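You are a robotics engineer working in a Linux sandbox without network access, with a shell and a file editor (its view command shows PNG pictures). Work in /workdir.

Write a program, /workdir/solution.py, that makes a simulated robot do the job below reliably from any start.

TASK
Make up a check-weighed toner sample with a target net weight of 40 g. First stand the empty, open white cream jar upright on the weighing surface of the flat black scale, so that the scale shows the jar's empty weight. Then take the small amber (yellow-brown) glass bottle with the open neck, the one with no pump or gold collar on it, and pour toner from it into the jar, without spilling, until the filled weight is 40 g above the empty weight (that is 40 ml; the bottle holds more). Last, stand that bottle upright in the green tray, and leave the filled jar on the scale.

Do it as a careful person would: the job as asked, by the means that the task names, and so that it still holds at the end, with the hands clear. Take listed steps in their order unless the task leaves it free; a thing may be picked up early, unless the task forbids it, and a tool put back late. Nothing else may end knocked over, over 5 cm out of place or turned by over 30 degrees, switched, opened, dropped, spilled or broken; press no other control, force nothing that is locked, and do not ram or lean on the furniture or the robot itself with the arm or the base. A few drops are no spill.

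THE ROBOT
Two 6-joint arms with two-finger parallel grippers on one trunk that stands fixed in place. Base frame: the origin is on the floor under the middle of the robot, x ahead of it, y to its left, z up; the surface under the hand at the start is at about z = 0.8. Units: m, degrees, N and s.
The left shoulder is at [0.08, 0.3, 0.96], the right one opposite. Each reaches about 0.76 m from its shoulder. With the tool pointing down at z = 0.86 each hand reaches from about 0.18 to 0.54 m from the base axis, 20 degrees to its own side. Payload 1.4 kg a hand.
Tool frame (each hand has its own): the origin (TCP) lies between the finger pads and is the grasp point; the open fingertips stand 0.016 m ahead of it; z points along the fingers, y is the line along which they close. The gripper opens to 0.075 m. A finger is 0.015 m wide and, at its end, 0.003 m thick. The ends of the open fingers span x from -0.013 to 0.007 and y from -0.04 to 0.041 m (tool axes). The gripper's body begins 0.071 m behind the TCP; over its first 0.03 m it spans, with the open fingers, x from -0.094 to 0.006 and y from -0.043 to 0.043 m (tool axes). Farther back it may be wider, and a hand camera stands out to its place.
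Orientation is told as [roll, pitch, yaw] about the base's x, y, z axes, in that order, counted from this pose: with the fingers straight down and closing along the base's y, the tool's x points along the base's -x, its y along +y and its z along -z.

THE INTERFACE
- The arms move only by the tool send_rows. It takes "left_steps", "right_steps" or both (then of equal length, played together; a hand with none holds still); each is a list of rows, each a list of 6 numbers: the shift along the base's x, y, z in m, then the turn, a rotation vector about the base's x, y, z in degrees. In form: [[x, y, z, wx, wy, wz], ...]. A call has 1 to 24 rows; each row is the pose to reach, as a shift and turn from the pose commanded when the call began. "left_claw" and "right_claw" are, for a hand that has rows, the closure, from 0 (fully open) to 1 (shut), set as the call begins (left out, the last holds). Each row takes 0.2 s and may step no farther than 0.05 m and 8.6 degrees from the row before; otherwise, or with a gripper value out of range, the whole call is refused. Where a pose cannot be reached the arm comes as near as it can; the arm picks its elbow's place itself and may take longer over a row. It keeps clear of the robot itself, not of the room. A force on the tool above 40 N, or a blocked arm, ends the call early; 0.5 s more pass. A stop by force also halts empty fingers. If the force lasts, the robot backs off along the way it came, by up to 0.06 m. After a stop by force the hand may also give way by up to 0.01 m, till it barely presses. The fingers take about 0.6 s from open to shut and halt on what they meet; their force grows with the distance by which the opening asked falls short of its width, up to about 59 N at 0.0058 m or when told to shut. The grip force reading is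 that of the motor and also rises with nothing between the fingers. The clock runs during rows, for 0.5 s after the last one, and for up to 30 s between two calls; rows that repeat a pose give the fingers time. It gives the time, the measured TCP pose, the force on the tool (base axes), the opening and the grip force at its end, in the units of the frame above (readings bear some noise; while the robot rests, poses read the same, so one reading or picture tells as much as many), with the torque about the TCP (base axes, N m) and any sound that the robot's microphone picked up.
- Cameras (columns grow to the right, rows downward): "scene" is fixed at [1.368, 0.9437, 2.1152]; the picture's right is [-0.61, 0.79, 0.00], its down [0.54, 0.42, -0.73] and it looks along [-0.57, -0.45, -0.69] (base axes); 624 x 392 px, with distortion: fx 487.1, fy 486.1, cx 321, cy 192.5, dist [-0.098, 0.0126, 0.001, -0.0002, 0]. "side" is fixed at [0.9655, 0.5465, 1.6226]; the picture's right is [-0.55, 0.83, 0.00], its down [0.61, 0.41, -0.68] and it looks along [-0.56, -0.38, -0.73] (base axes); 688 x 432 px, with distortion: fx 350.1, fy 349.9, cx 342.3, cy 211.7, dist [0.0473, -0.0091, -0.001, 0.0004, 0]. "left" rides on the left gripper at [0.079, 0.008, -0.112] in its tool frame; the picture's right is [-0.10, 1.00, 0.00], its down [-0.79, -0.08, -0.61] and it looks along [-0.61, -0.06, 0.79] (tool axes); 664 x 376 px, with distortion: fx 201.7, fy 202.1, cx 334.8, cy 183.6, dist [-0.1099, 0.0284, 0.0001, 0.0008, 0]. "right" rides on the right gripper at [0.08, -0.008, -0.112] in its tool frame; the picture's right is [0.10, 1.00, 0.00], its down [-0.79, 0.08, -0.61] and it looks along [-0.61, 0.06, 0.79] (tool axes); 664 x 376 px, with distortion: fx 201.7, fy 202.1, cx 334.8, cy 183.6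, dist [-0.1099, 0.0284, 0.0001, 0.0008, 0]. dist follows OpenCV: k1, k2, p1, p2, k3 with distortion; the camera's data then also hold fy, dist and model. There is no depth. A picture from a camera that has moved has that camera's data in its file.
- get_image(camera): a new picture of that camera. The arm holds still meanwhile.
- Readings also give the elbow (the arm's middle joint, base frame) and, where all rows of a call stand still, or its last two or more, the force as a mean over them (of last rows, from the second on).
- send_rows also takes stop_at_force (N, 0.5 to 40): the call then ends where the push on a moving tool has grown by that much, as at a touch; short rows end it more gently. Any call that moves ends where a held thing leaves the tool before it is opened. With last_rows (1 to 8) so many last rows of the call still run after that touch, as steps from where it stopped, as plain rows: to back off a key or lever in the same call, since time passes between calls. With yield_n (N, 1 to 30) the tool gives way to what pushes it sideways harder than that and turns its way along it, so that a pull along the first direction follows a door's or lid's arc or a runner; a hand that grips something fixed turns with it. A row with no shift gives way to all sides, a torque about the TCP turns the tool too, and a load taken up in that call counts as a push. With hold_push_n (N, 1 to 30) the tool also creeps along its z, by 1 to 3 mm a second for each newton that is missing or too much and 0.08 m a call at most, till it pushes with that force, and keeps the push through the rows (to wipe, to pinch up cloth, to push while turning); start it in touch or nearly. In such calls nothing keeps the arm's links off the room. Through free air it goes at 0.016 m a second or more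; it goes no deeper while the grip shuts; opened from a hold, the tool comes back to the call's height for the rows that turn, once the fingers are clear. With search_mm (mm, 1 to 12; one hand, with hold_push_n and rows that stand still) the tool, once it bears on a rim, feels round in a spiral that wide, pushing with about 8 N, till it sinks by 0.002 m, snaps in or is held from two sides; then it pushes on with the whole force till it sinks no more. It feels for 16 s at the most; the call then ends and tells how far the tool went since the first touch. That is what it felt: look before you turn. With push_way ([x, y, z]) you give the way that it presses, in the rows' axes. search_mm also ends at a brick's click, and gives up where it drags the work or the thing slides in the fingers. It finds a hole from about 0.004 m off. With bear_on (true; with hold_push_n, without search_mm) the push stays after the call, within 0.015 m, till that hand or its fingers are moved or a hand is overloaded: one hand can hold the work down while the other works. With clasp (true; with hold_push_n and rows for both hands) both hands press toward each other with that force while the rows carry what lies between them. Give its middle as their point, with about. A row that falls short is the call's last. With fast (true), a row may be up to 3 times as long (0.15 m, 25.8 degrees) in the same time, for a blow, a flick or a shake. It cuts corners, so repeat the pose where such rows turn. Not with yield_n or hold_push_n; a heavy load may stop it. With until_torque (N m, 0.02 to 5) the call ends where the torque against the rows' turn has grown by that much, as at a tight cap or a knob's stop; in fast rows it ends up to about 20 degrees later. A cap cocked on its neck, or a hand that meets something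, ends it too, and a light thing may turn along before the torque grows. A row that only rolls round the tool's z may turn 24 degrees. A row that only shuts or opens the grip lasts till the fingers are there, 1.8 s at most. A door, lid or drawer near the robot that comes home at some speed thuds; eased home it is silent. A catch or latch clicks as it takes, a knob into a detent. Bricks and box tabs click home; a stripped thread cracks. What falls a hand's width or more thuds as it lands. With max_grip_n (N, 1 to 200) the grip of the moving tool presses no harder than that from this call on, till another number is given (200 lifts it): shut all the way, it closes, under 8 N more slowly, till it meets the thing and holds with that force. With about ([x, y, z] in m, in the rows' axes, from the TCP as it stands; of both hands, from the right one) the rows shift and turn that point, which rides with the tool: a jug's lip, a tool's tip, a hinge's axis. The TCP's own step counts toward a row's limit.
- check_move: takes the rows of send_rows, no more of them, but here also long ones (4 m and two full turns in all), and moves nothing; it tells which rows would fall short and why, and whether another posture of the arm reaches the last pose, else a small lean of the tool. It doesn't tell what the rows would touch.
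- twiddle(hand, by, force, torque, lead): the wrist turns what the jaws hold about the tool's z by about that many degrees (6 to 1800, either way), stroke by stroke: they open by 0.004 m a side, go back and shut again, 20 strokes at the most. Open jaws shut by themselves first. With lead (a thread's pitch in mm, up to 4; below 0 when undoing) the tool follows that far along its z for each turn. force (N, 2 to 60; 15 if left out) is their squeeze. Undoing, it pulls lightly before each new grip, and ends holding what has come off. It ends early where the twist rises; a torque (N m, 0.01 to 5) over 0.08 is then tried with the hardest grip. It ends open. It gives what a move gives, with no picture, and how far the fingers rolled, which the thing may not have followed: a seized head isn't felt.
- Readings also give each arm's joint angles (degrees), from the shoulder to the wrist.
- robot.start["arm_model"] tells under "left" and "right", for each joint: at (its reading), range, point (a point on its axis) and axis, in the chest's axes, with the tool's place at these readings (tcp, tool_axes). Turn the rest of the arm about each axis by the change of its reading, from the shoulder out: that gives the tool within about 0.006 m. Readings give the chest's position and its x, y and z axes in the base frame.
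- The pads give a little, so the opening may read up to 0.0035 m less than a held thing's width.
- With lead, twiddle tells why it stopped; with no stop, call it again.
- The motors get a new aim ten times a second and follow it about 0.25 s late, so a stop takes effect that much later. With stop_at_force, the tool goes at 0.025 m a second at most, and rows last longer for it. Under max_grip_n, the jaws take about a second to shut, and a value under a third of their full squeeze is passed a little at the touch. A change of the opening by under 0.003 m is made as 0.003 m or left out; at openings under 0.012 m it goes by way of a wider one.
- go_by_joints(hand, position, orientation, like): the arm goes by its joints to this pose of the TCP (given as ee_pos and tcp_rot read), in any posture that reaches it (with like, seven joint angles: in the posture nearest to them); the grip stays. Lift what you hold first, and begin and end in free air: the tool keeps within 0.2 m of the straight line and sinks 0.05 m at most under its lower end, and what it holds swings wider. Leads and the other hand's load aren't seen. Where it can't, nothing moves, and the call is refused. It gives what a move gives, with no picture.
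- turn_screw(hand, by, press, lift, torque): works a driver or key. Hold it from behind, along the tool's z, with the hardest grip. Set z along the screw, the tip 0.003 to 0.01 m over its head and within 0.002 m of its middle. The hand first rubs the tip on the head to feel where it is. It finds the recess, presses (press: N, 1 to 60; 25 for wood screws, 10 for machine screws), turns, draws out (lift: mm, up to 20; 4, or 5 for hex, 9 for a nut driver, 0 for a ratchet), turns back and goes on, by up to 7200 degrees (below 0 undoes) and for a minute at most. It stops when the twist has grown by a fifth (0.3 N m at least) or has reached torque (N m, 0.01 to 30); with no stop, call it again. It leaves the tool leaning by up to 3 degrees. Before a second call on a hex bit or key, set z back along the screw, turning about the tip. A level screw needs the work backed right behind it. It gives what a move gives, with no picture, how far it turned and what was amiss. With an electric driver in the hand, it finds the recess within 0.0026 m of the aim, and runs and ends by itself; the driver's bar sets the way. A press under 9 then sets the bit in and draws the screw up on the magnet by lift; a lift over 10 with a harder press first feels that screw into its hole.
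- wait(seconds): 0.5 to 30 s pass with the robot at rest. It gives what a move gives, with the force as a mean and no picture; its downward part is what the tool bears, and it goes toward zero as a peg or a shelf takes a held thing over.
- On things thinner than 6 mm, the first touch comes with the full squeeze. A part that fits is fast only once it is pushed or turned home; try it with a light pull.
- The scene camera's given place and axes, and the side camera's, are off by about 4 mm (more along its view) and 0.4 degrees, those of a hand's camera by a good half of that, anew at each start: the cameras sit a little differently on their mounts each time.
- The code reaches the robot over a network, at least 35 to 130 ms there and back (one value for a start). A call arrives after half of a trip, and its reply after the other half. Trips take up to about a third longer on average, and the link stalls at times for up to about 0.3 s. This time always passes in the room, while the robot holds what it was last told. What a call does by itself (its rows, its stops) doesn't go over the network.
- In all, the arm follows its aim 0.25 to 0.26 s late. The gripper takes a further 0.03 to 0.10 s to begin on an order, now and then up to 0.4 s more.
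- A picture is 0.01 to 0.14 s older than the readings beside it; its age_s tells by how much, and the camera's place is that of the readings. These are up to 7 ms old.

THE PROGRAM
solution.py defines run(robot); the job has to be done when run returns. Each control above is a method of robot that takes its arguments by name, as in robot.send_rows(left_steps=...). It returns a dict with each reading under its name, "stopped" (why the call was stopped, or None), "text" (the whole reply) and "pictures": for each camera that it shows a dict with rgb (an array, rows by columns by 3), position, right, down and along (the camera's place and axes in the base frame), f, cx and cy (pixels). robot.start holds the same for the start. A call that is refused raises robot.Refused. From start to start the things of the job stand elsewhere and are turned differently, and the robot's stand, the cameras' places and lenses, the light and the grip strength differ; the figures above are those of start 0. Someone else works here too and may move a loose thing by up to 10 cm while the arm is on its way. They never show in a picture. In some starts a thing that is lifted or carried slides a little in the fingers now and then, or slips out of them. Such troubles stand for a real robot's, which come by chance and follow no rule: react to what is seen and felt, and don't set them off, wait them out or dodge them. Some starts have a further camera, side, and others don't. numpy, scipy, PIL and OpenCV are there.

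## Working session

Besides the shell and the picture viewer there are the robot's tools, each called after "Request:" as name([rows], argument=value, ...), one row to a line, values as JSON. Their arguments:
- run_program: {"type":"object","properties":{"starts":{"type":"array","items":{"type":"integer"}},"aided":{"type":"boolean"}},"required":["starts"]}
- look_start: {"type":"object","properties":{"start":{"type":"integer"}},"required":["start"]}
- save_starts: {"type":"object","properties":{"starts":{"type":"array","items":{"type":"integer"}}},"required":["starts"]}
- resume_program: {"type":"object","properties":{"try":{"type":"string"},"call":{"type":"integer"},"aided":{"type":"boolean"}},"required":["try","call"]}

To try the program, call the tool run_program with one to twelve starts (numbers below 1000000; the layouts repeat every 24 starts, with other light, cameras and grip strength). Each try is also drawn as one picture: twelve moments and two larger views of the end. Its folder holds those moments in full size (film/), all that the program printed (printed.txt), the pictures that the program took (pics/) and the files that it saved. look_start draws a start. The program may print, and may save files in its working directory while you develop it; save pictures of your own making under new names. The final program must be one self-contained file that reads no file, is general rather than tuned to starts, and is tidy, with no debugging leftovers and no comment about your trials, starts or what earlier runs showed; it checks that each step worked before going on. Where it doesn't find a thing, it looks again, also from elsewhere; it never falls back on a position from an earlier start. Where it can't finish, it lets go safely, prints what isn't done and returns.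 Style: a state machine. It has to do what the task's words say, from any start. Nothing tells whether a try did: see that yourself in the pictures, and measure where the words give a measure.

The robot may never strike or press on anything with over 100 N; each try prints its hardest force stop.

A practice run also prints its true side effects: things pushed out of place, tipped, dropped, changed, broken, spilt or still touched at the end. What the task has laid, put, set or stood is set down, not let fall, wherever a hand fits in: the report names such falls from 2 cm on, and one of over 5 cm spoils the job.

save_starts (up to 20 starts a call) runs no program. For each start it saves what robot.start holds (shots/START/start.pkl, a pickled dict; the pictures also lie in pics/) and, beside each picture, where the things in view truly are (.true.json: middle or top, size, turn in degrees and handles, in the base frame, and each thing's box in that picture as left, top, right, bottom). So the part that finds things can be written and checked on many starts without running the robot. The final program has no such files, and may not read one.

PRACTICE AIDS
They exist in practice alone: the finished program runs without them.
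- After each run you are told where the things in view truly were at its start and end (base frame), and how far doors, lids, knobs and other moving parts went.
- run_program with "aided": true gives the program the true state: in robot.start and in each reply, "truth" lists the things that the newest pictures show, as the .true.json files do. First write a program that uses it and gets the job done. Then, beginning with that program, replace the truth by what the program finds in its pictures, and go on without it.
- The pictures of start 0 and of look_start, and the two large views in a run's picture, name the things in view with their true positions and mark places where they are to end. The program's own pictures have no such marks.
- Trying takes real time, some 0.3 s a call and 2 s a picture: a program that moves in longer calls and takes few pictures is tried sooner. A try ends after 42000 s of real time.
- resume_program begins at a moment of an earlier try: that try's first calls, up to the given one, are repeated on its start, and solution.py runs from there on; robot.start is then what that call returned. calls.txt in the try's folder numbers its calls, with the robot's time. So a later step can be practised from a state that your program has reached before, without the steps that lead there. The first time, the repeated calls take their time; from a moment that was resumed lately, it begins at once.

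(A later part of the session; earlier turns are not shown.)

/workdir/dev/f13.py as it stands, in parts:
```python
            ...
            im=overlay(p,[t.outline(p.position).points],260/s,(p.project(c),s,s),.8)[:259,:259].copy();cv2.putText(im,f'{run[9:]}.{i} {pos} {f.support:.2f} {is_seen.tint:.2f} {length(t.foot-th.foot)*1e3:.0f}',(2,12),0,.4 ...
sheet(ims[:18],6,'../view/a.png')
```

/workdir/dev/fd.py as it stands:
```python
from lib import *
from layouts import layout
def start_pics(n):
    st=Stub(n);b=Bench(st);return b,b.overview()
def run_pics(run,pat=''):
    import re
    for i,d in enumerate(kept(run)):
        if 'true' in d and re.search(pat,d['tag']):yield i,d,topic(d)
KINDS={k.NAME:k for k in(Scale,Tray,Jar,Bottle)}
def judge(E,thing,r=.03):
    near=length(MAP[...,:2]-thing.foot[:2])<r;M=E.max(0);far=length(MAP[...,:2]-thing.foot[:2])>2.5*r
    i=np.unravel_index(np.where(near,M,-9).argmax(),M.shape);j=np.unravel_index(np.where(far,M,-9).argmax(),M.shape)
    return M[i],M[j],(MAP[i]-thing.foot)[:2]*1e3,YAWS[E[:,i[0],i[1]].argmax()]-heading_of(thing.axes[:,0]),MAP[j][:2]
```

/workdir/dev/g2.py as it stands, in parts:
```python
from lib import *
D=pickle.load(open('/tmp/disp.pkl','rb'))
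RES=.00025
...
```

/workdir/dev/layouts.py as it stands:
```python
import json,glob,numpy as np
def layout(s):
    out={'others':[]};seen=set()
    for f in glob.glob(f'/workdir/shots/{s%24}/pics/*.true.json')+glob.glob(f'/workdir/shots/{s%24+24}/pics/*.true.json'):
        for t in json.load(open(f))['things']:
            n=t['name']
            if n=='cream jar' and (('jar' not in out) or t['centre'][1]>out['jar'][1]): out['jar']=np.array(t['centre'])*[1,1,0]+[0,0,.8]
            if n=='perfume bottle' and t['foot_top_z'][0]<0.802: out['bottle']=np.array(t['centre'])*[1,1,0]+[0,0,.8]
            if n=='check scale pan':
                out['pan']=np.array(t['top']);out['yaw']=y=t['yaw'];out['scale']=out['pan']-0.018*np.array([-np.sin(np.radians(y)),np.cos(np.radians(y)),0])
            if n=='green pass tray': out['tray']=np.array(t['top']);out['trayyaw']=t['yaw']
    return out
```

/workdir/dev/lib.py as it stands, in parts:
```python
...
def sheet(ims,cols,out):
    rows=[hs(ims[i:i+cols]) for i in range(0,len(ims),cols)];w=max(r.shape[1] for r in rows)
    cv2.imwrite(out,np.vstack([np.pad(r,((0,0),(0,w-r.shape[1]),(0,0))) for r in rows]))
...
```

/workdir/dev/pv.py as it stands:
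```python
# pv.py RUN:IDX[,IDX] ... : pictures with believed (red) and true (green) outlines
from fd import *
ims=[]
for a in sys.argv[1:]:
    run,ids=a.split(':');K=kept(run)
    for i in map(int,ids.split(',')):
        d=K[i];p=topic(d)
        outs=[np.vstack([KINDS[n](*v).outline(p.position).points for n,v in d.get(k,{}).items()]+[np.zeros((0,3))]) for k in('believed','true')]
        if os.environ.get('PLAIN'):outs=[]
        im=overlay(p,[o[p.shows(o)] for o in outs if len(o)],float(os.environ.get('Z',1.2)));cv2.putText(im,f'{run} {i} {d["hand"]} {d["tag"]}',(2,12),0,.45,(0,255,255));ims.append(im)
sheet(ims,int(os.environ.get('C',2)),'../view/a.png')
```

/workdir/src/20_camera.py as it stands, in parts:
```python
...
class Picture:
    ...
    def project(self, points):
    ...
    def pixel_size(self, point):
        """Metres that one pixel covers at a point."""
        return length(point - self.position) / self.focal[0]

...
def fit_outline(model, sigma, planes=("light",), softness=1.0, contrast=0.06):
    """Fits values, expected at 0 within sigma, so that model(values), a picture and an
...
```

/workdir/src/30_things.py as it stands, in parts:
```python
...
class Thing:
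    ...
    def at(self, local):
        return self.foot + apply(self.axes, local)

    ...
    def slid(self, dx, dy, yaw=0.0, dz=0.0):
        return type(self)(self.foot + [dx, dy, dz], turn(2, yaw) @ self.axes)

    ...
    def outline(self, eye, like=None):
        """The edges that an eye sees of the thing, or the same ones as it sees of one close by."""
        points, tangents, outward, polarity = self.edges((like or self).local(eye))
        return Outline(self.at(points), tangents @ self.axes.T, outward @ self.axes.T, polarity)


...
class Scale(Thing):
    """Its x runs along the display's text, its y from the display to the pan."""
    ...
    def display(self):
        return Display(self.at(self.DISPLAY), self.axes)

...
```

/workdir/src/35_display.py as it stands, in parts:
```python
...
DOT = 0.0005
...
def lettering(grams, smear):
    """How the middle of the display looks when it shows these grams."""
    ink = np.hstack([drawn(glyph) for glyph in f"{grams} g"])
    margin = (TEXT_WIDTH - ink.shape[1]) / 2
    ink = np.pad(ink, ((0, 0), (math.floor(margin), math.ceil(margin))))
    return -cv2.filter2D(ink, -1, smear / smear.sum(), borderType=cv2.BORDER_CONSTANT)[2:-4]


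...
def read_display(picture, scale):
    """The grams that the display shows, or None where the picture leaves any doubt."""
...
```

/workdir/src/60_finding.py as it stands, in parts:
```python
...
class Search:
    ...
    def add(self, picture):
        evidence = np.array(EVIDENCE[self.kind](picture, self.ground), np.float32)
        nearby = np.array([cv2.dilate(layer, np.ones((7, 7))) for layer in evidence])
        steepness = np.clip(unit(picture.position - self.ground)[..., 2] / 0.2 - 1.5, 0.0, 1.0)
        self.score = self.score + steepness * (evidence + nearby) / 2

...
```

View /workdir/view/a.png

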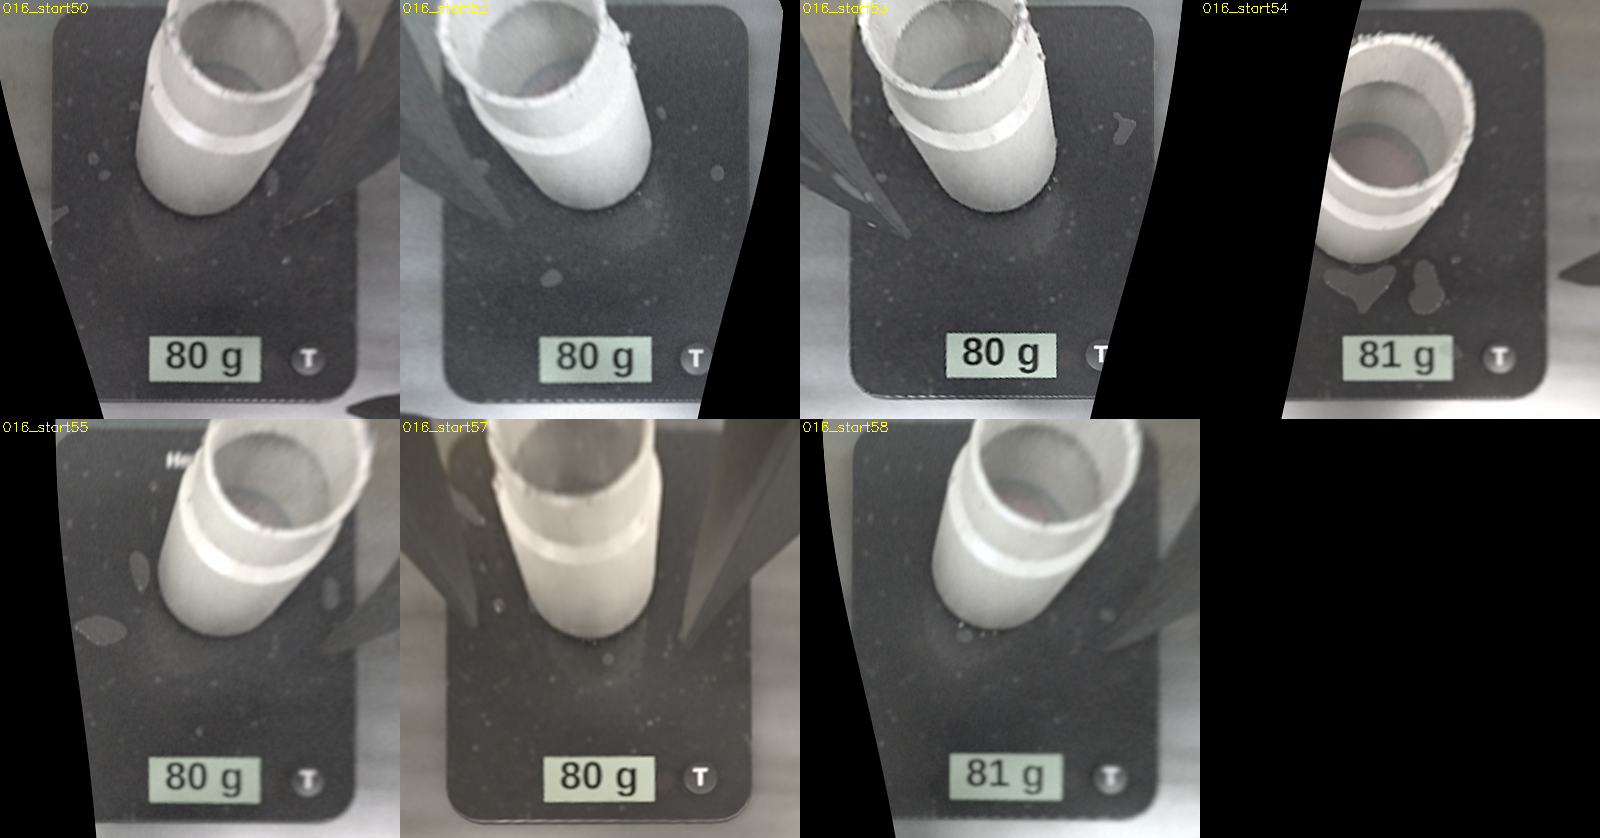

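```bash
cd /workdir && for r in runs/01[1-6]*; do if grep -q 'left the tool' $r/log.txt; then echo == $r; grep -B7 'left the tool' $r/log.txt | grep -E 't=|held err' | cut -c1-150; fi; done; echo; for r in runs/01[56]*; do echo == $r; grep 'held err' $r/log.txt | awk '{ $1="";$2=""; printf "%s |", $0}' | cut -c1-700; echo; done
```

```text
== runs/011_start21
   r t=158.8 n=6 p=[0.5933 0.1116 0.8452] miss=[-0.3 -0.6 -0.2 -0.1 -0.1  0.1] lead=[-1.  2. -6.] gap=0.075 
   r t=161.5 n=2 p=[0.5936 0.1123 0.8466] miss=[-0.6 -1.3 -1.6 -0.2 -0.3  0.3] lead=[-1.  2. -6.] gap=0.0418 
   r t=165.8 n=7 p=[0.5926 0.11   0.9038] miss=[ 0.4  1.   1.2  0.8 -1.6  0.4] lead=[-1.  2. 10.] gap=0.0 stopped in row 7 (right hand): the held thin
== runs/014_start33
   r t=125.6 n=6 p=[ 0.3062 -0.1153  0.8304] miss=[ 1.  -1.1  0.7  0.1 -0.1 -0.1] lead=[-2.  1. -4.] gap=0.075 
   r t=127.2 n=2 p=[ 0.3066 -0.1152  0.8301] miss=[ 0.6 -1.2  1.   0.   0.1  0. ] lead=[-2.  1. -4.] gap=0.0673 
   r t=131.4 n=9 p=[ 0.3038 -0.1175  0.8815] miss=[ 3.4  1.   9.6  0.8 -0.8  0. ] lead=[-2.  1. 10.] gap=0.0288 stopped in row 7 (right hand): the hel
== runs/015_start24
   l t=229.5 n=1 p=[0.3663 0.3898 0.8442] miss=[ 0.6 -0.1  1.3 -0.  -0.   0.1] lead=[-2.  0. -1.] gap=0.0751 
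   l t=231.6 n=2 p=[0.3663 0.3898 0.8443] miss=[ 0.6 -0.1  1.2 -0.  -0.   0.1] lead=[-2.  0. -1.] gap=0.0432 
   l t=235.5 n=9 p=[0.3641 0.3896 0.9033] miss=[ 2.7  0.2  2.2  0.2 -0.5  0.3] lead=[-2.  0. 10.] gap=0.0 stopped in row 8 (left hand): the held thing
== runs/015_start25
   l t=163.3 n=6 p=[ 0.3935 -0.16    0.8331] miss=[ 1.   1.8  0.7  0.1 -0.  -0.1] lead=[ 3. -1. -5.] gap=0.075 
   l t=164.1 n=1 p=[ 0.3956 -0.1592  0.8335] miss=[-1.1  1.   0.3  0.2  0.  -0.1] lead=[ 4.  0. -4.] gap=0.075 
   l t=165.6 n=2 p=[ 0.3967 -0.1601  0.8336] miss=[-2.2  1.9  0.2  0.2  0.3  0.3] lead=[ 4.  0. -4.] gap=0.0669 
   l t=169.5 n=10 p=[ 0.3887 -0.1463  0.8832] miss=[-3.1  0.3 10.5 -0.9 -0.4  0.3] lead=[ 4.  0. 10.] gap=0.033 stopped in row 9 (left hand): the held
== runs/016_start51
   l t=141.2 n=2 p=[ 0.3773 -0.1354  0.8338] miss=[-1.6  3.6 -1.4  0.5  0.4  0.1] lead=[ 1. -3. -2.] gap=0.0652 
   l t=144.6 n=9 p=[ 0.3742 -0.1308  0.8896] miss=[ 1.4 -0.9  3.1 -0.9 -0.6  0.2] lead=[ 1. -3. 10.] gap=0.0652 
    held err 33 [-5.  3. -3.] 2 1.1
   l t=148.4 n=15 p=[ 0.4729 -0.001   0.9008] miss=[36.4 96.5  4.8 -0.5 -0.9 11.5] lead=[0. 0. 5.] gap=0.0252 stopped in row 10 (left hand): the held 
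   l t=185.3 n=2 p=[ 0.4506 -0.0357  0.8338] miss=[-1.4  1.6 -1.1  0.2  0.2  0.1] lead=[-3. -1. -6.] gap=0.0664 
   l t=188.7 n=9 p=[ 0.4457 -0.0312  0.891 ] miss=[ 3.4 -2.8  2.1 -1.1 -1.3  0.1] lead=[-3. -1. 10.] gap=0.0648 
    held err 42 [ -4.   2. -24.] 1 2.0
   l t=192.5 n=9 p=[0.5068 0.0917 0.9048] miss=[-0.4  2.1  1.7 -0.3 -0.4  0.4] lead=[0. 0. 5.] gap=0.0288 stopped in row 9 (left hand): the held thing
   l t=250.0 n=9 p=[0.4218 0.4016 0.8991] miss=[ 3.8  2.1  6.1  0.3 -2.3  0.4] lead=[ 4. -0. 10.] gap=0.0416 
    held err 56 [-3. -2. -3.] 3 2.0
   l t=254.1 n=24 p=[0.5101 0.2912 0.9773] miss=[ -26.9 -251.2  -63.6  -26.8   38.2   13.8] lead=[0. 0. 5.] gap=0.0 stopped in row 10 (left hand): the
== runs/016_start55
   l t=163.9 n=2 p=[ 0.3253 -0.2114  0.8365] miss=[-0.7  3.4 -2.5  0.5  0.4  0. ] lead=[-0. -4. -2.] gap=0.0665 
   l t=167.6 n=10 p=[ 0.3174 -0.1951  0.89  ] miss=[ 0.2  0.4  4.  -1.  -0.7  0.2] lead=[-0. -4. 10.] gap=0.0657 
    held err 33 [ -6.   5. -19.] 2 1.3
   l t=170.2 n=11 p=[ 0.3603 -0.1506  0.9036] miss=[61.7 90.7 16.4  1.1  0.9 11.5] lead=[0. 0. 5.] gap=0.0337 stopped in row 5 (left hand): the held t
== runs/016_start57
   l t=137.6 n=6 p=[ 0.31   -0.1191  0.8346] miss=[ 0.4  0.3 -0.9  0.  -0.1  0.2] lead=[ 3. -3. -2.] gap=0.075 
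   l t=139.1 n=2 p=[ 0.3121 -0.1214  0.8357] miss=[-1.7  2.6 -2.1  0.8  0.2  0.2] lead=[ 3. -3. -2.] gap=0.0663 
   l t=142.9 n=9 p=[ 0.3106 -0.1198  0.8908] miss=[-0.1  1.   2.8 -0.6 -0.6  0.3] lead=[ 3. -3. 10.] gap=0.0434 stopped in row 9 (left hand): the held

== runs/015_start24
  41 [-1. 4. -4.] 2 1.9 |  44 [-4. -0. -0.] 1 1.0 |  45 [-4. -0. -0.] 1 1.0 |  46 [-4. 0. 1.] 1 0.3 |  65 [-1. -1. -1.] 2 1.6 |  68 [-2. -1. 1.] 58 57.1 |  69 [-2. -1. 1.] 58 57.1 |  70 [-2. -1. 1.] 58 57.1 |  71 [-2. -1. 1.] 58 57.1 |  72 [-2. -1. 1.] 58 57.1 |  73 [-2. -0. 1.] 58 57.1 |  74 [-2. -0. 1.] 58 57.1 |  75 [-2. -0. 1.] 58 57.1 |  76 [-2. -0. 2.] 57 57.7 |  77 [-2. -0. 2.] 57 57.7 |  78 [-2. -0. 2.] 57 57.7 |  79 [-4. -3. 2.] 65 65.8 |  80 [-4. -3. 2.] 65 65.8 |  81 [-4. -3. 2.] 65 65.8 |  82 [-3. -3. 1.] 74 74.3 |  83 [-3. -3. 1.] 74 74.3 |  84 [-3. -3. 1.] 74 74.3 |  85 [-3. -3. 1.] 74 74.3 |  86 [-3. -2. 1.] 83 83.1 |  87 [-3. -2. 1.] 83 83.1 |  88 [-3. -2. 1.] 83 83.1 |  89 [

== runs/015_start25
  42 [-0. 2. -3.] 2 1.8 |  45 [-1. -2. -1.] 1 1.0 |  46 [-1. -2. -1.] 1 1.0 |  47 [-0. -1. -1.] 0 0.1 |  63 [-4. -1. -3.] 4 2.7 |  66 [-0. -2. -1.] 54 57.1 |  67 [-0. -2. -1.] 54 57.1 |  68 [-0. -2. -1.] 54 57.1 |  69 [-1. -2. -1.] 54 57.0 |  70 [-1. -2. -1.] 54 57.0 |  71 [-1. -2. -1.] 54 57.0 |  72 [-1. -2. -1.] 54 57.0 |  73 [-1. -2. -1.] 54 57.0 |  74 [-3. -1. 1.] 55 57.1 |  75 [-3. -1. 1.] 55 57.1 |  76 [-3. -1. 1.] 55 57.1 |  77 [-5. -3. 2.] 63 65.6 |  78 [-5. -3. 2.] 63 65.6 |  79 [-5. -3. 2.] 63 65.6 |  80 [-4. -3. 1.] 72 74.3 |  81 [-4. -3. 1.] 72 74.3 |  82 [-4. -3. 1.] 72 74.3 |  83 [-4. -3. 2.] 81 83.5 |  84 [-4. -3. 2.] 81 83.5 |  85 [-4. -3. 2.] 81 83.5 |  86 [-4. -3. 2.] 81 83

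== runs/015_start32
  33 [ -2. 6. -10.] 3 1.5 |  36 [-5. -1. -0.] 0 1.2 |  37 [-5. -1. -0.] 0 1.2 |  38 [-4. 0. -0.] 1 0.3 |  49 [-3. -1. -7.] 4 4.2 |  52 [-2. 2. -1.] 57 57.3 |  53 [-2. 2. -1.] 57 57.3 |  54 [-2. 2. -1.] 57 57.3 |  55 [-2. 2. -0.] 57 57.3 |  56 [-2. 2. -0.] 57 57.3 |  57 [-2. 2. -0.] 57 57.3 |  58 [-2. 2. -0.] 57 57.3 |  59 [-2. 2. -0.] 57 57.3 |  60 [-5. 5. 3.] 59 58.1 |  61 [-5. 5. 3.] 59 58.1 |  62 [-5. 5. 3.] 59 58.1 |  63 [-6. 7. 4.] 67 66.8 |  64 [-6. 7. 4.] 67 66.8 |  65 [-6. 7. 4.] 67 66.8 |  66 [-2. 3. 2.] 78 75.7 |  67 [-2. 3. 2.] 77 75.7 |  68 [-2. 3. 2.] 77 75.7 |  69 [-2. 3. 2.] 77 75.7 |  70 [-1. 2. 3.] 86 84.3 |  71 [-1. 2. 3.] 86 84.3 |  72 [-1. 2. 3.] 86 84.3 |  73 [-1. 2. 3.]

== runs/015_start40
  33 [ 2. 2. -3.] 3 2.8 |  36 [-0. -1. -1.] 2 2.0 |  37 [-0. -1. -1.] 2 2.0 |  38 [-1. -1. 0.] 1 1.0 |  52 [-4. 0. 3.] 2 2.0 |  55 [-2. -0. 2.] 58 57.4 |  56 [-2. -0. 2.] 58 57.4 |  57 [-2. -0. 2.] 58 57.4 |  58 [-3. -0. 2.] 58 57.4 |  59 [-3. -0. 2.] 58 57.4 |  60 [-3. -0. 2.] 58 57.4 |  61 [-3. -0. 2.] 58 57.4 |  62 [-3. -0. 2.] 58 57.4 |  63 [-3. -2. 2.] 60 58.0 |  64 [-3. -2. 2.] 60 58.0 |  65 [-3. -2. 2.] 60 58.0 |  66 [-3. -2. 2.] 69 66.5 |  67 [-3. -2. 2.] 69 66.5 |  68 [-3. -2. 2.] 69 66.5 |  69 [-3. -1. 2.] 78 75.5 |  70 [-3. -1. 2.] 78 75.5 |  71 [-3. -1. 2.] 78 75.5 |  72 [-3. -1. 2.] 78 75.5 |  73 [-3. 0. 4.] 87 84.8 |  74 [-3. 0. 4.] 87 84.8 |  75 [-3. 0. 4.] 87 84.8 |  76 [-3. 

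== runs/016_start50
  33 [-3. 1. 1.] 1 1.0 |  36 [-2. 0. 0.] 1 0.1 |  37 [-2. 0. 0.] 1 0.1 |  38 [-2. -1. -0.] 1 0.2 |  49 [-4. 0. 1.] 3 2.2 |  52 [-3. -1. 2.] 57 57.0 |  53 [-3. -1. 2.] 57 57.0 |  54 [-3. -1. 2.] 57 57.0 |  55 [-3. -1. 2.] 57 57.0 |  56 [-3. -1. 2.] 57 57.0 |  57 [-3. -1. 2.] 57 57.0 |  58 [-3. -1. 2.] 57 57.0 |  59 [-3. -1. 2.] 57 57.0 |  60 [-4. 0. 2.] 57 57.0 |  61 [-4. 0. 2.] 57 57.0 |  62 [-4. 0. 2.] 57 57.0 |  63 [-7. -5. 5.] 67 65.7 |  64 [-7. -5. 5.] 67 65.7 |  65 [-7. -5. 5.] 67 65.7 |  66 [-7. -4. 7.] 76 74.6 |  67 [-7. -4. 7.] 76 74.6 |  68 [-7. -4. 7.] 76 74.6 |  69 [-7. -4. 7.] 76 74.6 |  70 [-7. -4. 7.] 76 74.6 |  71 [-7. -4. 7.] 76 74.6 |  72 [-5. -1. 4.] 86 83.6 |  73 [-5. -1. 

== runs/016_start51
  33 [-5. 3. -3.] 2 1.1 |  42 [ -4. 2. -24.] 1 2.0 |  56 [-3. -2. -3.] 3 2.0 |

== runs/016_start52
  34 [-4. 5. -2.] 2 1.4 |  37 [-3. -0. 0.] 0 1.2 |  38 [-3. -0. 0.] 0 1.2 |  39 [-3. -1. 0.] 1 0.0 |  50 [-2. 2. -2.] 3 2.2 |  53 [-1. 3. -1.] 56 57.7 |  54 [-1. 3. -1.] 56 57.7 |  55 [-1. 3. -1.] 56 57.7 |  56 [-1. 2. 0.] 56 57.5 |  57 [-1. 2. 0.] 56 57.5 |  58 [-1. 2. 0.] 56 57.5 |  59 [-1. 2. 0.] 56 57.5 |  60 [-1. 2. 0.] 56 57.5 |  61 [-2. 0. 2.] 56 57.7 |  62 [-2. 0. 2.] 56 57.7 |  63 [-2. 0. 2.] 56 57.7 |  64 [-4. -1. 2.] 64 65.8 |  65 [-4. -1. 2.] 64 65.8 |  66 [-4. -1. 2.] 64 65.8 |  67 [-5. -1. 1.] 73 74.5 |  68 [-5. -1. 1.] 73 74.5 |  69 [-5. -1. 1.] 73 74.5 |  70 [-5. -1. 1.] 73 74.5 |  71 [-4. -1. 1.] 81 83.3 |  72 [-4. -1. 1.] 81 83.3 |  73 [-4. -1. 1.] 81 83.3 |  74 [-4. -1. 1.

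== runs/016_start53
  40 [ 3. 2. -3.] 1 1.3 |  43 [-2. 1. -1.] 1 0.4 |  44 [-2. 1. -1.] 1 0.4 |  45 [-2. 1. -2.] 0 0.6 |  56 [-3. 0. -2.] 4 4.2 |  59 [-3. 4. 1.] 56 57.4 |  60 [-3. 4. 1.] 56 57.4 |  61 [-3. 4. 1.] 56 57.4 |  62 [-3. 4. 1.] 56 57.4 |  63 [-3. 4. 1.] 56 57.4 |  64 [-3. 4. 1.] 56 57.4 |  65 [-3. 4. 1.] 56 57.4 |  66 [-3. 4. 1.] 56 57.4 |  67 [-2. 2. 1.] 59 58.1 |  68 [-2. 2. 1.] 59 58.1 |  69 [-2. 2. 1.] 59 58.1 |  70 [-3. 3. 1.] 68 66.9 |  71 [-3. 3. 1.] 68 66.9 |  72 [-3. 3. 1.] 68 66.9 |  73 [-3. 3. 1.] 77 76.0 |  74 [-3. 3. 1.] 77 76.0 |  75 [-3. 3. 1.] 77 76.0 |  76 [-3. 3. 1.] 77 76.0 |  77 [-3. 3. 1.] 77 76.0 |  78 [-3. 2. 1.] 86 84.8 |  79 [-3. 2. 1.] 86 84.8 |  80 [-3. 2. 1.] 86 84.8 |  8

== runs/016_start54
  33 [ 1. 1. -0.] 2 2.2 |  36 [ 1. -0. -1.] 2 1.3 |  37 [ 1. -0. -1.] 2 1.3 |  38 [ 0. -2. -0.] 1 0.5 |  49 [-7. 2. -1.] 3 2.4 |  52 [-6. -6. -2.] 59 57.3 |  53 [-6. -6. -2.] 59 57.3 |  54 [-6. -6. -2.] 59 57.3 |  55 [-6. -5. -2.] 59 57.4 |  56 [-6. -5. -2.] 59 57.4 |  57 [-6. -5. -2.] 59 57.4 |  58 [-6. -5. -2.] 59 57.4 |  59 [-6. -5. -2.] 59 57.4 |  60 [-5. -3. -3.] 60 57.7 |  61 [-5. -3. -3.] 60 57.7 |  62 [-5. -3. -3.] 60 57.7 |  63 [-4. -2. -3.] 68 66.3 |  64 [-4. -2. -3.] 68 66.3 |  65 [-4. -2. -3.] 68 66.3 |  66 [-3. -2. -2.] 77 75.1 |  67 [-3. -2. -2.] 77 75.1 |  68 [-3. -2. -2.] 77 75.1 |  69 [-3. -2. -2.] 77 75.1 |  70 [-3. -2. -2.] 77 75.1 |  71 [-2. -0. -1.] 86 84.1 |  72 [-2. -0

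== runs/016_start55
  33 [ -6. 5. -19.] 2 1.3 |  42 [-4. 1. -3.] 1 1.0 |  43 [-5. 1. -3.] 1 1.1 |  48 [-3. 3. -3.] 1 1.3 |  51 [-4. -1. -1.] 0 1.2 |  52 [-4. -1. -1.] 0 1.2 |  53 [-3. -0. -1.] 1 0.3 |  64 [-6. 1. -4.] 4 4.0 |  67 [-5. 4. 1.] 57 56.8 |  68 [-5. 4. 1.] 57 56.8 |  69 [-5. 4. 1.] 57 56.8 |  70 [-4. 4. 1.] 57 56.7 |  71 [-4. 4. 1.] 57 56.7 |  72 [-4. 4. 1.] 57 56.7 |  73 [-4. 4. 1.] 57 56.7 |  74 [-4. 4. 1.] 57 56.7 |  75 [-4. 3. 1.] 58 57.7 |  76 [-4. 3. 1.] 58 57.7 |  77 [-4. 3. 1.] 58 57.7 |  78 [-3. 2. 2.] 67 66.4 |  79 [-3. 2. 2.] 67 66.4 |  80 [-3. 2. 2.] 67 66.4 |  81 [-2. 2. 2.] 75 75.0 |  82 [-2. 2. 2.] 75 75.0 |  83 [-2. 2. 2.] 75 75.0 |  84 [-2. 2. 2.] 75 75.0 |  85 [-2. 2. 2.] 75 75.0 | 

== runs/016_start57
  47 [-2. 0. 0.] 1 1.5 |  50 [-3. 1. -0.] 0 0.4 |  51 [-3. 1. -0.] 0 0.4 |  52 [-3. 1. -1.] 0 0.4 |  63 [-4. 1. -1.] 2 1.8 |  66 [-4. -2. 0.] 56 56.9 |  67 [-4. -2. 0.] 56 56.9 |  68 [-4. -2. 0.] 56 56.9 |  69 [-5. -2. 1.] 56 56.9 |  70 [-5. -2. 1.] 56 56.9 |  71 [-5. -2. 1.] 56 56.9 |  72 [-5. -2. 1.] 56 56.9 |  73 [-5. -2. 1.] 56 56.9 |  74 [-7. -4. 0.] 60 58.3 |  75 [-7. -4. 0.] 60 58.3 |  76 [-7. -4. 0.] 60 58.3 |  77 [-7. -6. 5.] 70 66.9 |  78 [-7. -6. 5.] 70 66.9 |  79 [-7. -6. 5.] 70 66.9 |  80 [-7. -5. 5.] 78 75.5 |  81 [-7. -5. 5.] 78 75.5 |  82 [-7. -5. 5.] 78 75.5 |  83 [-7. -5. 5.] 78 75.5 |  84 [-6. -4. 6.] 88 84.8 |  85 [-6. -4. 6.] 88 84.8 |  86 [-6. -4. 6.] 88 84.8 |  87 [-6.

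== runs/016_start58
  33 [-2. 0. -1.] 1 1.4 |  36 [-3. 2. -0.] 0 0.6 |  37 [-3. 2. -0.] 0 0.6 |  38 [-3. 1. 0.] 1 0.2 |  49 [-6. 1. -5.] 4 3.8 |  52 [-4. 3. -1.] 58 56.9 |  53 [-4. 3. -1.] 58 56.9 |  54 [-4. 3. -1.] 58 56.9 |  55 [-4. 3. -0.] 58 56.8 |  56 [-4. 3. -0.] 58 56.8 |  57 [-4. 3. -0.] 58 56.8 |  58 [-4. 3. -0.] 58 56.8 |  59 [-4. 3. -0.] 58 56.8 |  60 [-3. 2. 1.] 57 57.8 |  61 [-3. 2. 1.] 57 57.8 |  62 [-3. 2. 1.] 57 57.8 |  63 [-4. 3. 1.] 65 65.7 |  64 [-4. 3. 1.] 65 65.7 |  65 [-4. 3. 1.] 65 65.7 |  66 [-4. 3. 2.] 74 74.4 |  67 [-4. 3. 2.] 74 74.4 |  68 [-4. 3. 2.] 74 74.4 |  69 [-4. 3. 2.] 74 74.4 |  70 [-4. 3. 2.] 74 74.4 |  71 [-4. 3. 1.] 83 83.3 |  72 [-4. 3. 1.] 83 83.3 |  73 [-4. 3. 1.] 83 83
grep: runs/012_start21/log.txt: No such file or directory
```

View /workdir/runs/016_start51/film.png

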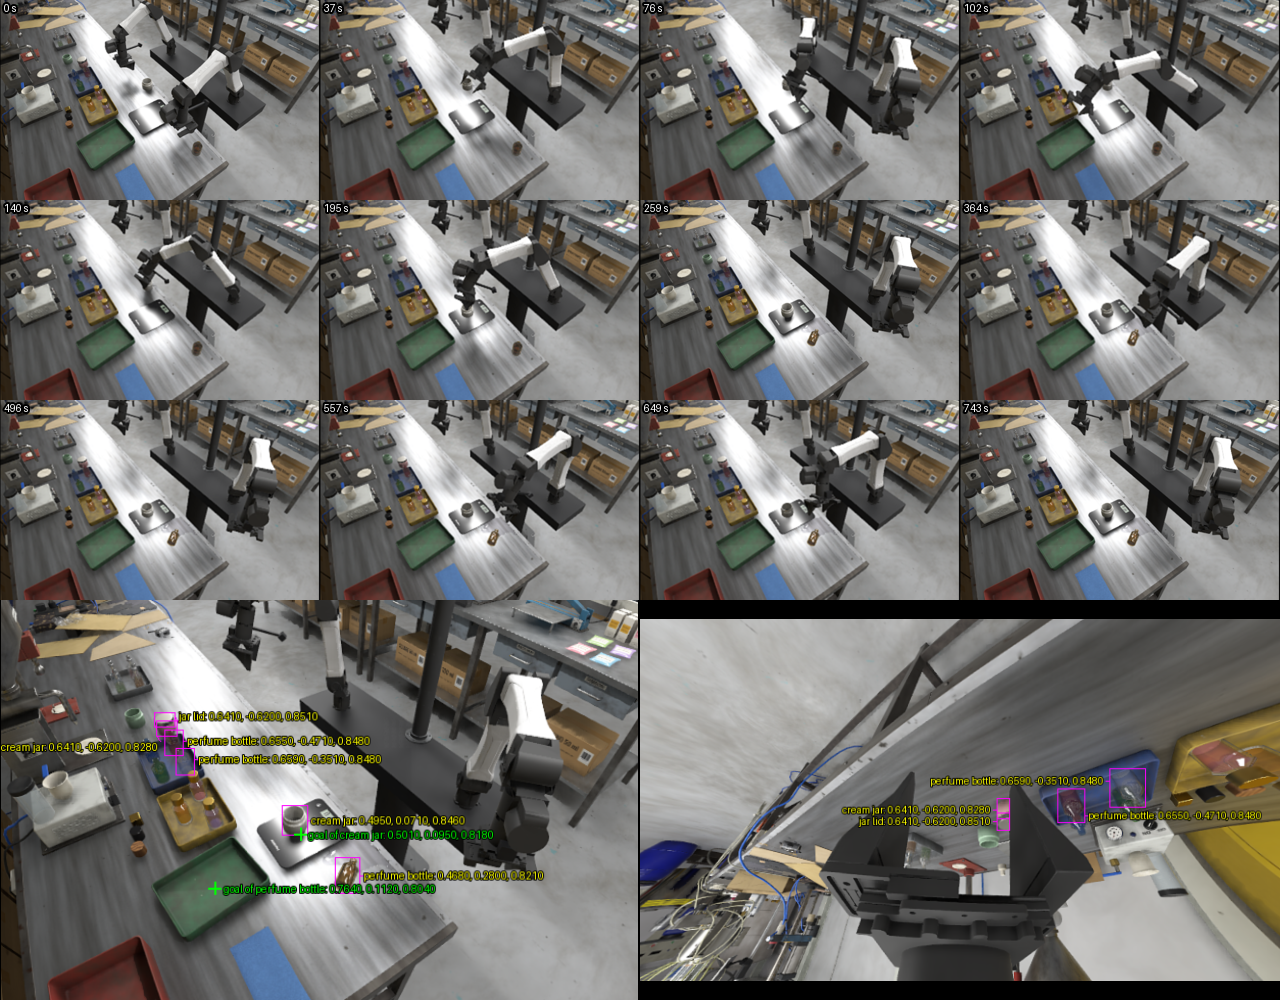

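```bash
cd /workdir; for r in runs/016*; do echo $r $(grep -E 'plan pour' $r/log.txt | cut -c12-100); grep -E 'POUR|TOUCH' $r/log.txt | awk '{printf "%s:%s ", $2,$4}'; echo; done; grep -B22 'TROUBLE the display' runs/016_start50/log.txt | cut -c1-140; grep -h 'plan take' runs/01[56]*/log.txt | cut -c1-100
```

```text
runs/016_start50 [ 68. 0. -10. 0.] left 0.25 (13, 5, 88) [29. 49. 50. 72. 89. 94.] [236. 0. 10. 0.] left 0.55 (11, 5, 74) [ 34. 50. 47. 74. 95. -83.]
58.0:0.0 67.0:0.0 76.0:7.0 58.0:25.0 63.6:25.0 69.2:25.0 74.9:25.0 80.5:25.0 84.5:26.0 88.5:30.7 92.0:38.7 92.6:40.0 
runs/016_start51 [ 64. 0. -10. 0.] left 0.25 (22, 5, 86) [26. 42. 62. 65. 87. 86.]

runs/016_start52 [ 76. 0. -10. 0.] left 0.25 (12, 5, 96) [ 33. 46. 55. 76. 90. 102.]
58.0:0.0 67.0:0.0 76.0:1.0 85.0:18.0 89.0:25.0 93.0:29.7 96.9:35.7 98.5:39.0 99.1:40.0 
runs/016_start53 [276. 0. 10. 0.] right 0.25 (15, 5, 89) [ 25. 41. 63. 73. 93. 102.]
58.0:0.0 67.0:0.0 76.0:9.0 85.0:27.0 89.0:34.7 91.0:37.7 91.9:37.0 93.0:38.0 93.8:40.0 
runs/016_start54 [ 76. 0. -40. 0.014] left 2.15 (5, 4, 73) [33. 58. 37. 43. 96. 86.]
58.0:0.0 67.0:0.0 76.0:9.0 85.0:25.0 89.0:29.7 92.9:36.3 94.2:38.0 95.0:40.0 
runs/016_start55 [296. 0. 0. 0.] right 0.21 (17, 5, 29) [29. 38. 71. 71. 81. 86.]
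58.0:0.0 67.0:0.0 76.0:6.0 85.0:21.0 89.0:29.0 93.0:33.7 95.4:37.7 96.2:39.0 96.8:40.0 
runs/016_start57 [68. 0. 0. 0.] left 0.21 (13, 5, 98) [ 32. 41. 63. 75. 86. 102.]
58.0:0.0 67.0:0.0 76.0:10.0 85.0:29.0 89.0:34.7 91.0:38.0 91.8:39.0 92.4:40.0 
runs/016_start58 [304. 0. 0. 0.] right 0.21 (14, 5, 29) [28. 31. 81. 66. 78. 83.]
58.0:0.0 67.0:0.0 76.0:3.0 85.0:20.0 89.0:27.0 93.0:30.7 96.5:37.3 97.5:39.0 98.1:40.7 
  POUR 76.0 74.6 7.0 244.0
    held err 71 [-7. -4.  7.] 76 74.6
  refit bottle 0.43 1.0 [ 3.8 -0.2 -1.7 -2.1 -0. ]
    tint 0.96
   l t=246.5 n=6 p=[0.4777 0.0032 0.9045] miss=[ 0.1  0.4 -2.9 -1.7 -0.5 -0.3] lead=[ 1. -3. 12.] gap=0.0426 
    held err 72 [-5. -1.  4.] 86 83.6
    read 63 (63, 0.92, 0.33, 0.0, 7)
    held err 73 [-5. -1.  4.] 86 83.6
    held err 74 [-5. -1.  4.] 86 83.6
    read None (76, 0.45, 0.04, 0.0, 16)
    held err 75 [-5. -1.  4.] 86 83.6
    read 66 (66, 0.92, 0.31, 0.0, 7)
    held err 76 [-5. -1.  4.] 86 83.6
    held err 77 [-5. -1.  4.] 86 83.6
    read None (77, 0.48, 0.59, 0.0, 31)
    held err 78 [-5. -1.  4.] 86 83.6
    held err 79 [-5. -1.  4.] 86 83.6
    read None (77, 0.48, 0.6, 0.0, 31)
    held err 80 [-5. -1.  4.] 86 83.6
    held err 81 [-5. -1.  4.] 86 83.6
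    read None (75, 0.46, 0.13, 0.0, 16)
   l t=258.6 n=7 p=[0.4813 0.0095 0.9327] miss=[ -0.9   0.2 -13.4  -0.2   0.2   0. ] lead=[ 1. -3. 12.] gap=0.0424 
TROUBLE the display could not be read
  plan take the jar left 0.0 (24, 18, 69) [60. 34. 73. 44. 88.  0.]
  plan take the jar left 0.13 (36, 18, 109) [ 55.  29.  79.  52.  65. -46.]
  plan take the bottle left 0.04 (15, 16, 74) [ 11. -34. 156.  16. 129.  36.]
  plan take the bottle left 0.06 (17, 19, 53) [ 17. -29. 152.  24. 136.  49.]
  plan take the jar left 0.0 (15, 18, 78) [54. 39. 64. 47. 91. -5.]
  plan take the jar left 0.0 (22, 18, 86) [54. 35. 71. 45. 91. -5.]
  plan take the bottle right 0.13 (13, 12, 58) [ 54.  43.  78.   7. 124.  24.]
  plan take the bottle left 0.07 (39, 12, 95) [ 17.   5. 136. -21.  91.  -4.]
  plan take the jar left 0.01 (33, 18, 15) [ 61.  30.  79.  42.  82. -13.]
  plan take the bottle right 0.0 (38, 22, 35) [ 64.  28. 100.  -6.  91.   2.]
  plan take the jar right 0.02 (10, 20, 60) [ 7. 38. 80.  7. 88. -1.]
  plan take the bottle left 0.18 (15, 12, 167) [-38. -16. 145.  49.  34. -90.]
  plan take the jar right 0.0 (51, 18, 86) [  5.  -4. 121.  30.  90.  -0.]
  plan take the bottle left 0.0 (27, 22, 55) [ -0. -14. 148. -11.  89.   1.]
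  plan take the jar left 0.0 (37, 18, 88) [55. 27. 83. 37. 89.  3.]
  plan take the jar left 0.01 (48, 16, 103) [ 39.  22.  90.  35.  82. -10.]
  plan take the bottle left 0.02 (19, 22, 25) [  1. -27. 154.  -1. 117.  23.]
  plan take the jar left 0.0 (25, 18, 53) [59. 34. 74. 47. 88. -4.]
  plan take the bottle left 0.01 (23, 22, 20) [  5. -20. 152.  -1.  68. -17.]
  plan take the jar right 0.0 (52, 18, 50) [-23.  -2. 120.  36.  89.  -1.]
  plan take the jar right 0.1 (42, 18, 52) [-46.  -7. 124.  46.  67. -44.]
  plan take the bottle right 0.07 (31, 12, 79) [42. 32. 99. -7. 87. -3.]
  plan take the jar right 0.0 (25, 19, 82) [ 6. 33. 81. 26. 90. -3.]
  plan take the bottle left 0.11 (14, 12, 40) [-22. -33. 158.  -0.  48. -33.]
  plan take the jar left 0.0 (14, 18, 65) [63. 40. 63. 47. 89. -5.]
  plan take the jar left 0.0 (19, 18, 59) [63. 37. 69. 45. 89. -5.]
  plan take the jar left 0.0 (21, 18, 72) [60. 36. 70. 44. 89. -5.]
  plan take the bottle right 0.02 (37, 14, 93) [ 45.  28.  95.   9. 103.   4.]
  plan take the jar left 0.0 (53, 18, 31) [59. 18. 97. 35. 88.  1.]
  plan take the jar left 0.0 (53, 18, 32) [58. 17. 98. 35. 88.  1.]
  plan take the jar right 0.06 (28, 18, 20) [ 13. -25. 135.  47.  67. -45.]
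  plan take the bottle left 0.07 (22, 13, 20) [-42. -22. 148.  19.  40. -46.]
  plan take the jar right 0.02 (30, 18, 20) [ -4. -24. 135.  39.  75. -24.]
  plan take the bottle right 0.0 (24, 33, 43) [46. 33. 86.  8. 89.  0.]
```

```bash
cd /workdir/dev && PLAIN=1 Z=1.1 python pv.py 016_start50:72,73,74,76
```

```text
(no output)
```

View /workdir/view/a.png

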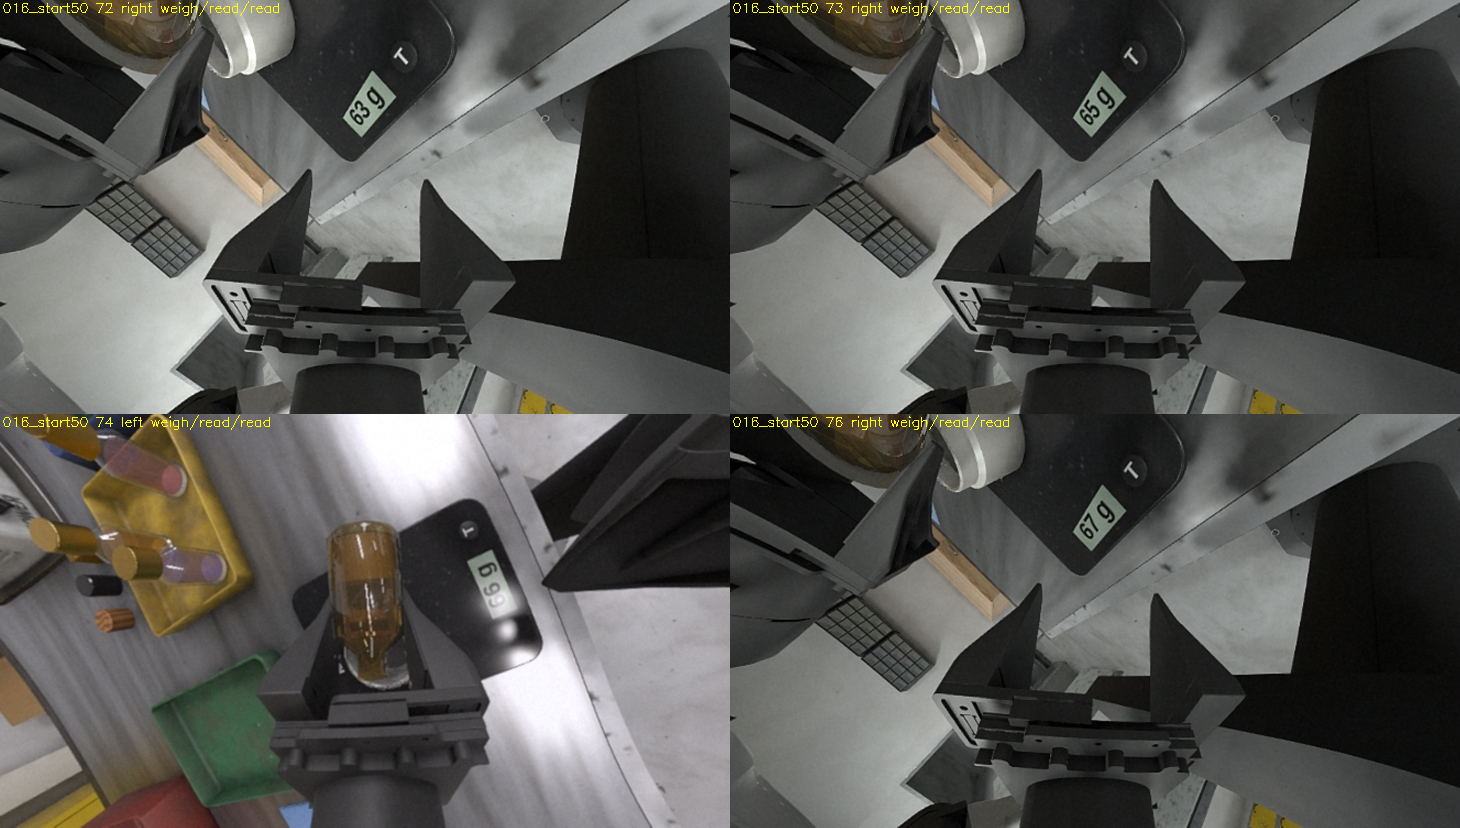

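```bash
cd /workdir/dev && cat > d1.py <<'E'
from fd import *
D=[]
for run in sorted(os.listdir('../runs')):
    if run<'015':continue
    for i,d,p in run_pics(run,'read'):
        s=Scale(*d['believed']['scale']);display,eye=s.display,p.position
        read_display.note=None;v=read_display(p,s)
        if read_display.note is None:continue
        fit = fit_outline(lambda values: (p, display.slid(*values).outline(eye)), [0.004, 0.004, 1.0])
        x, y = np.meshgrid(np.arange(-65, 66) + 0.5, np.arange(30, -30, -1) - 0.5)
        pixels = p.project(display.slid(*fit.values).at(np.stack([x, y, 0 * x], -1) * DOT))
        face = cv2.remap(p.rgb.mean(2), pixels.astype(np.float32), None, cv2.INTER_CUBIC)
        D.append(dict(run=run,i=i,hand=d['hand'],v=v,note=read_display.note,face=face,d={k:d[k] for k in d if k not in('truth',)},px=p.pixel_size(display.foot)))
pickle.dump(D,open('/tmp/disp.pkl','wb'))
print(len(D),sum(d['v'] is None for d in D))
print(np.percentile([d['note'][1:3] for d in D],[1,5,25,50,75],axis=0))
E
python d1.py; cat > d2.py <<'E'
from fd import *
D=pickle.load(open('/tmp/disp.pkl','rb'));seen=set();ims=[]
for d in sorted(D,key=lambda d:d['note'][2]):
    k=(d['run'],d['hand'],d['note'][0])
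    if k in seen:continue
    seen.add(k);f=d['face'];f=(f-f.min())/np.ptp(f)*255
    t=-lettering(d['note'][0],np.ones((1,1),np.float32));m=cv2.matchTemplate(f,-cv2.GaussianBlur(t,(0,0),1.2),cv2.TM_CCOEFF_NORMED);y,x=np.unravel_index(m.argmax(),m.shape)
    T=np.zeros_like(f);T[y:y+t.shape[0],x:x+t.shape[1]]=t
    im=cv2.cvtColor(cv2.resize(f,None,fx=3,fy=3,interpolation=cv2.INTER_LINEAR).astype(np.uint8),cv2.COLOR_GRAY2BGR);T=(cv2.resize(T,None,fx=3,fy=3)>.5).astype(np.uint8)
    cv2.drawContours(im,cv2.findContours(T,cv2.RETR_LIST,1)[0],-1,(0,0,255),1);cv2.putText(im,f"{d['run'][9:]}.{d['i']} {d['note'][:3]}",(2,12),0,.45,(0,255,255));ims.append(im)
sheet(ims[:16],4,'../view/a.png')
E
python d2.py
```

```text
523 14
[[0.46  0.13 ]
 [0.94  0.402]
 [0.95  0.68 ]
 [0.96  0.79 ]
 [0.97  0.84 ]]
```

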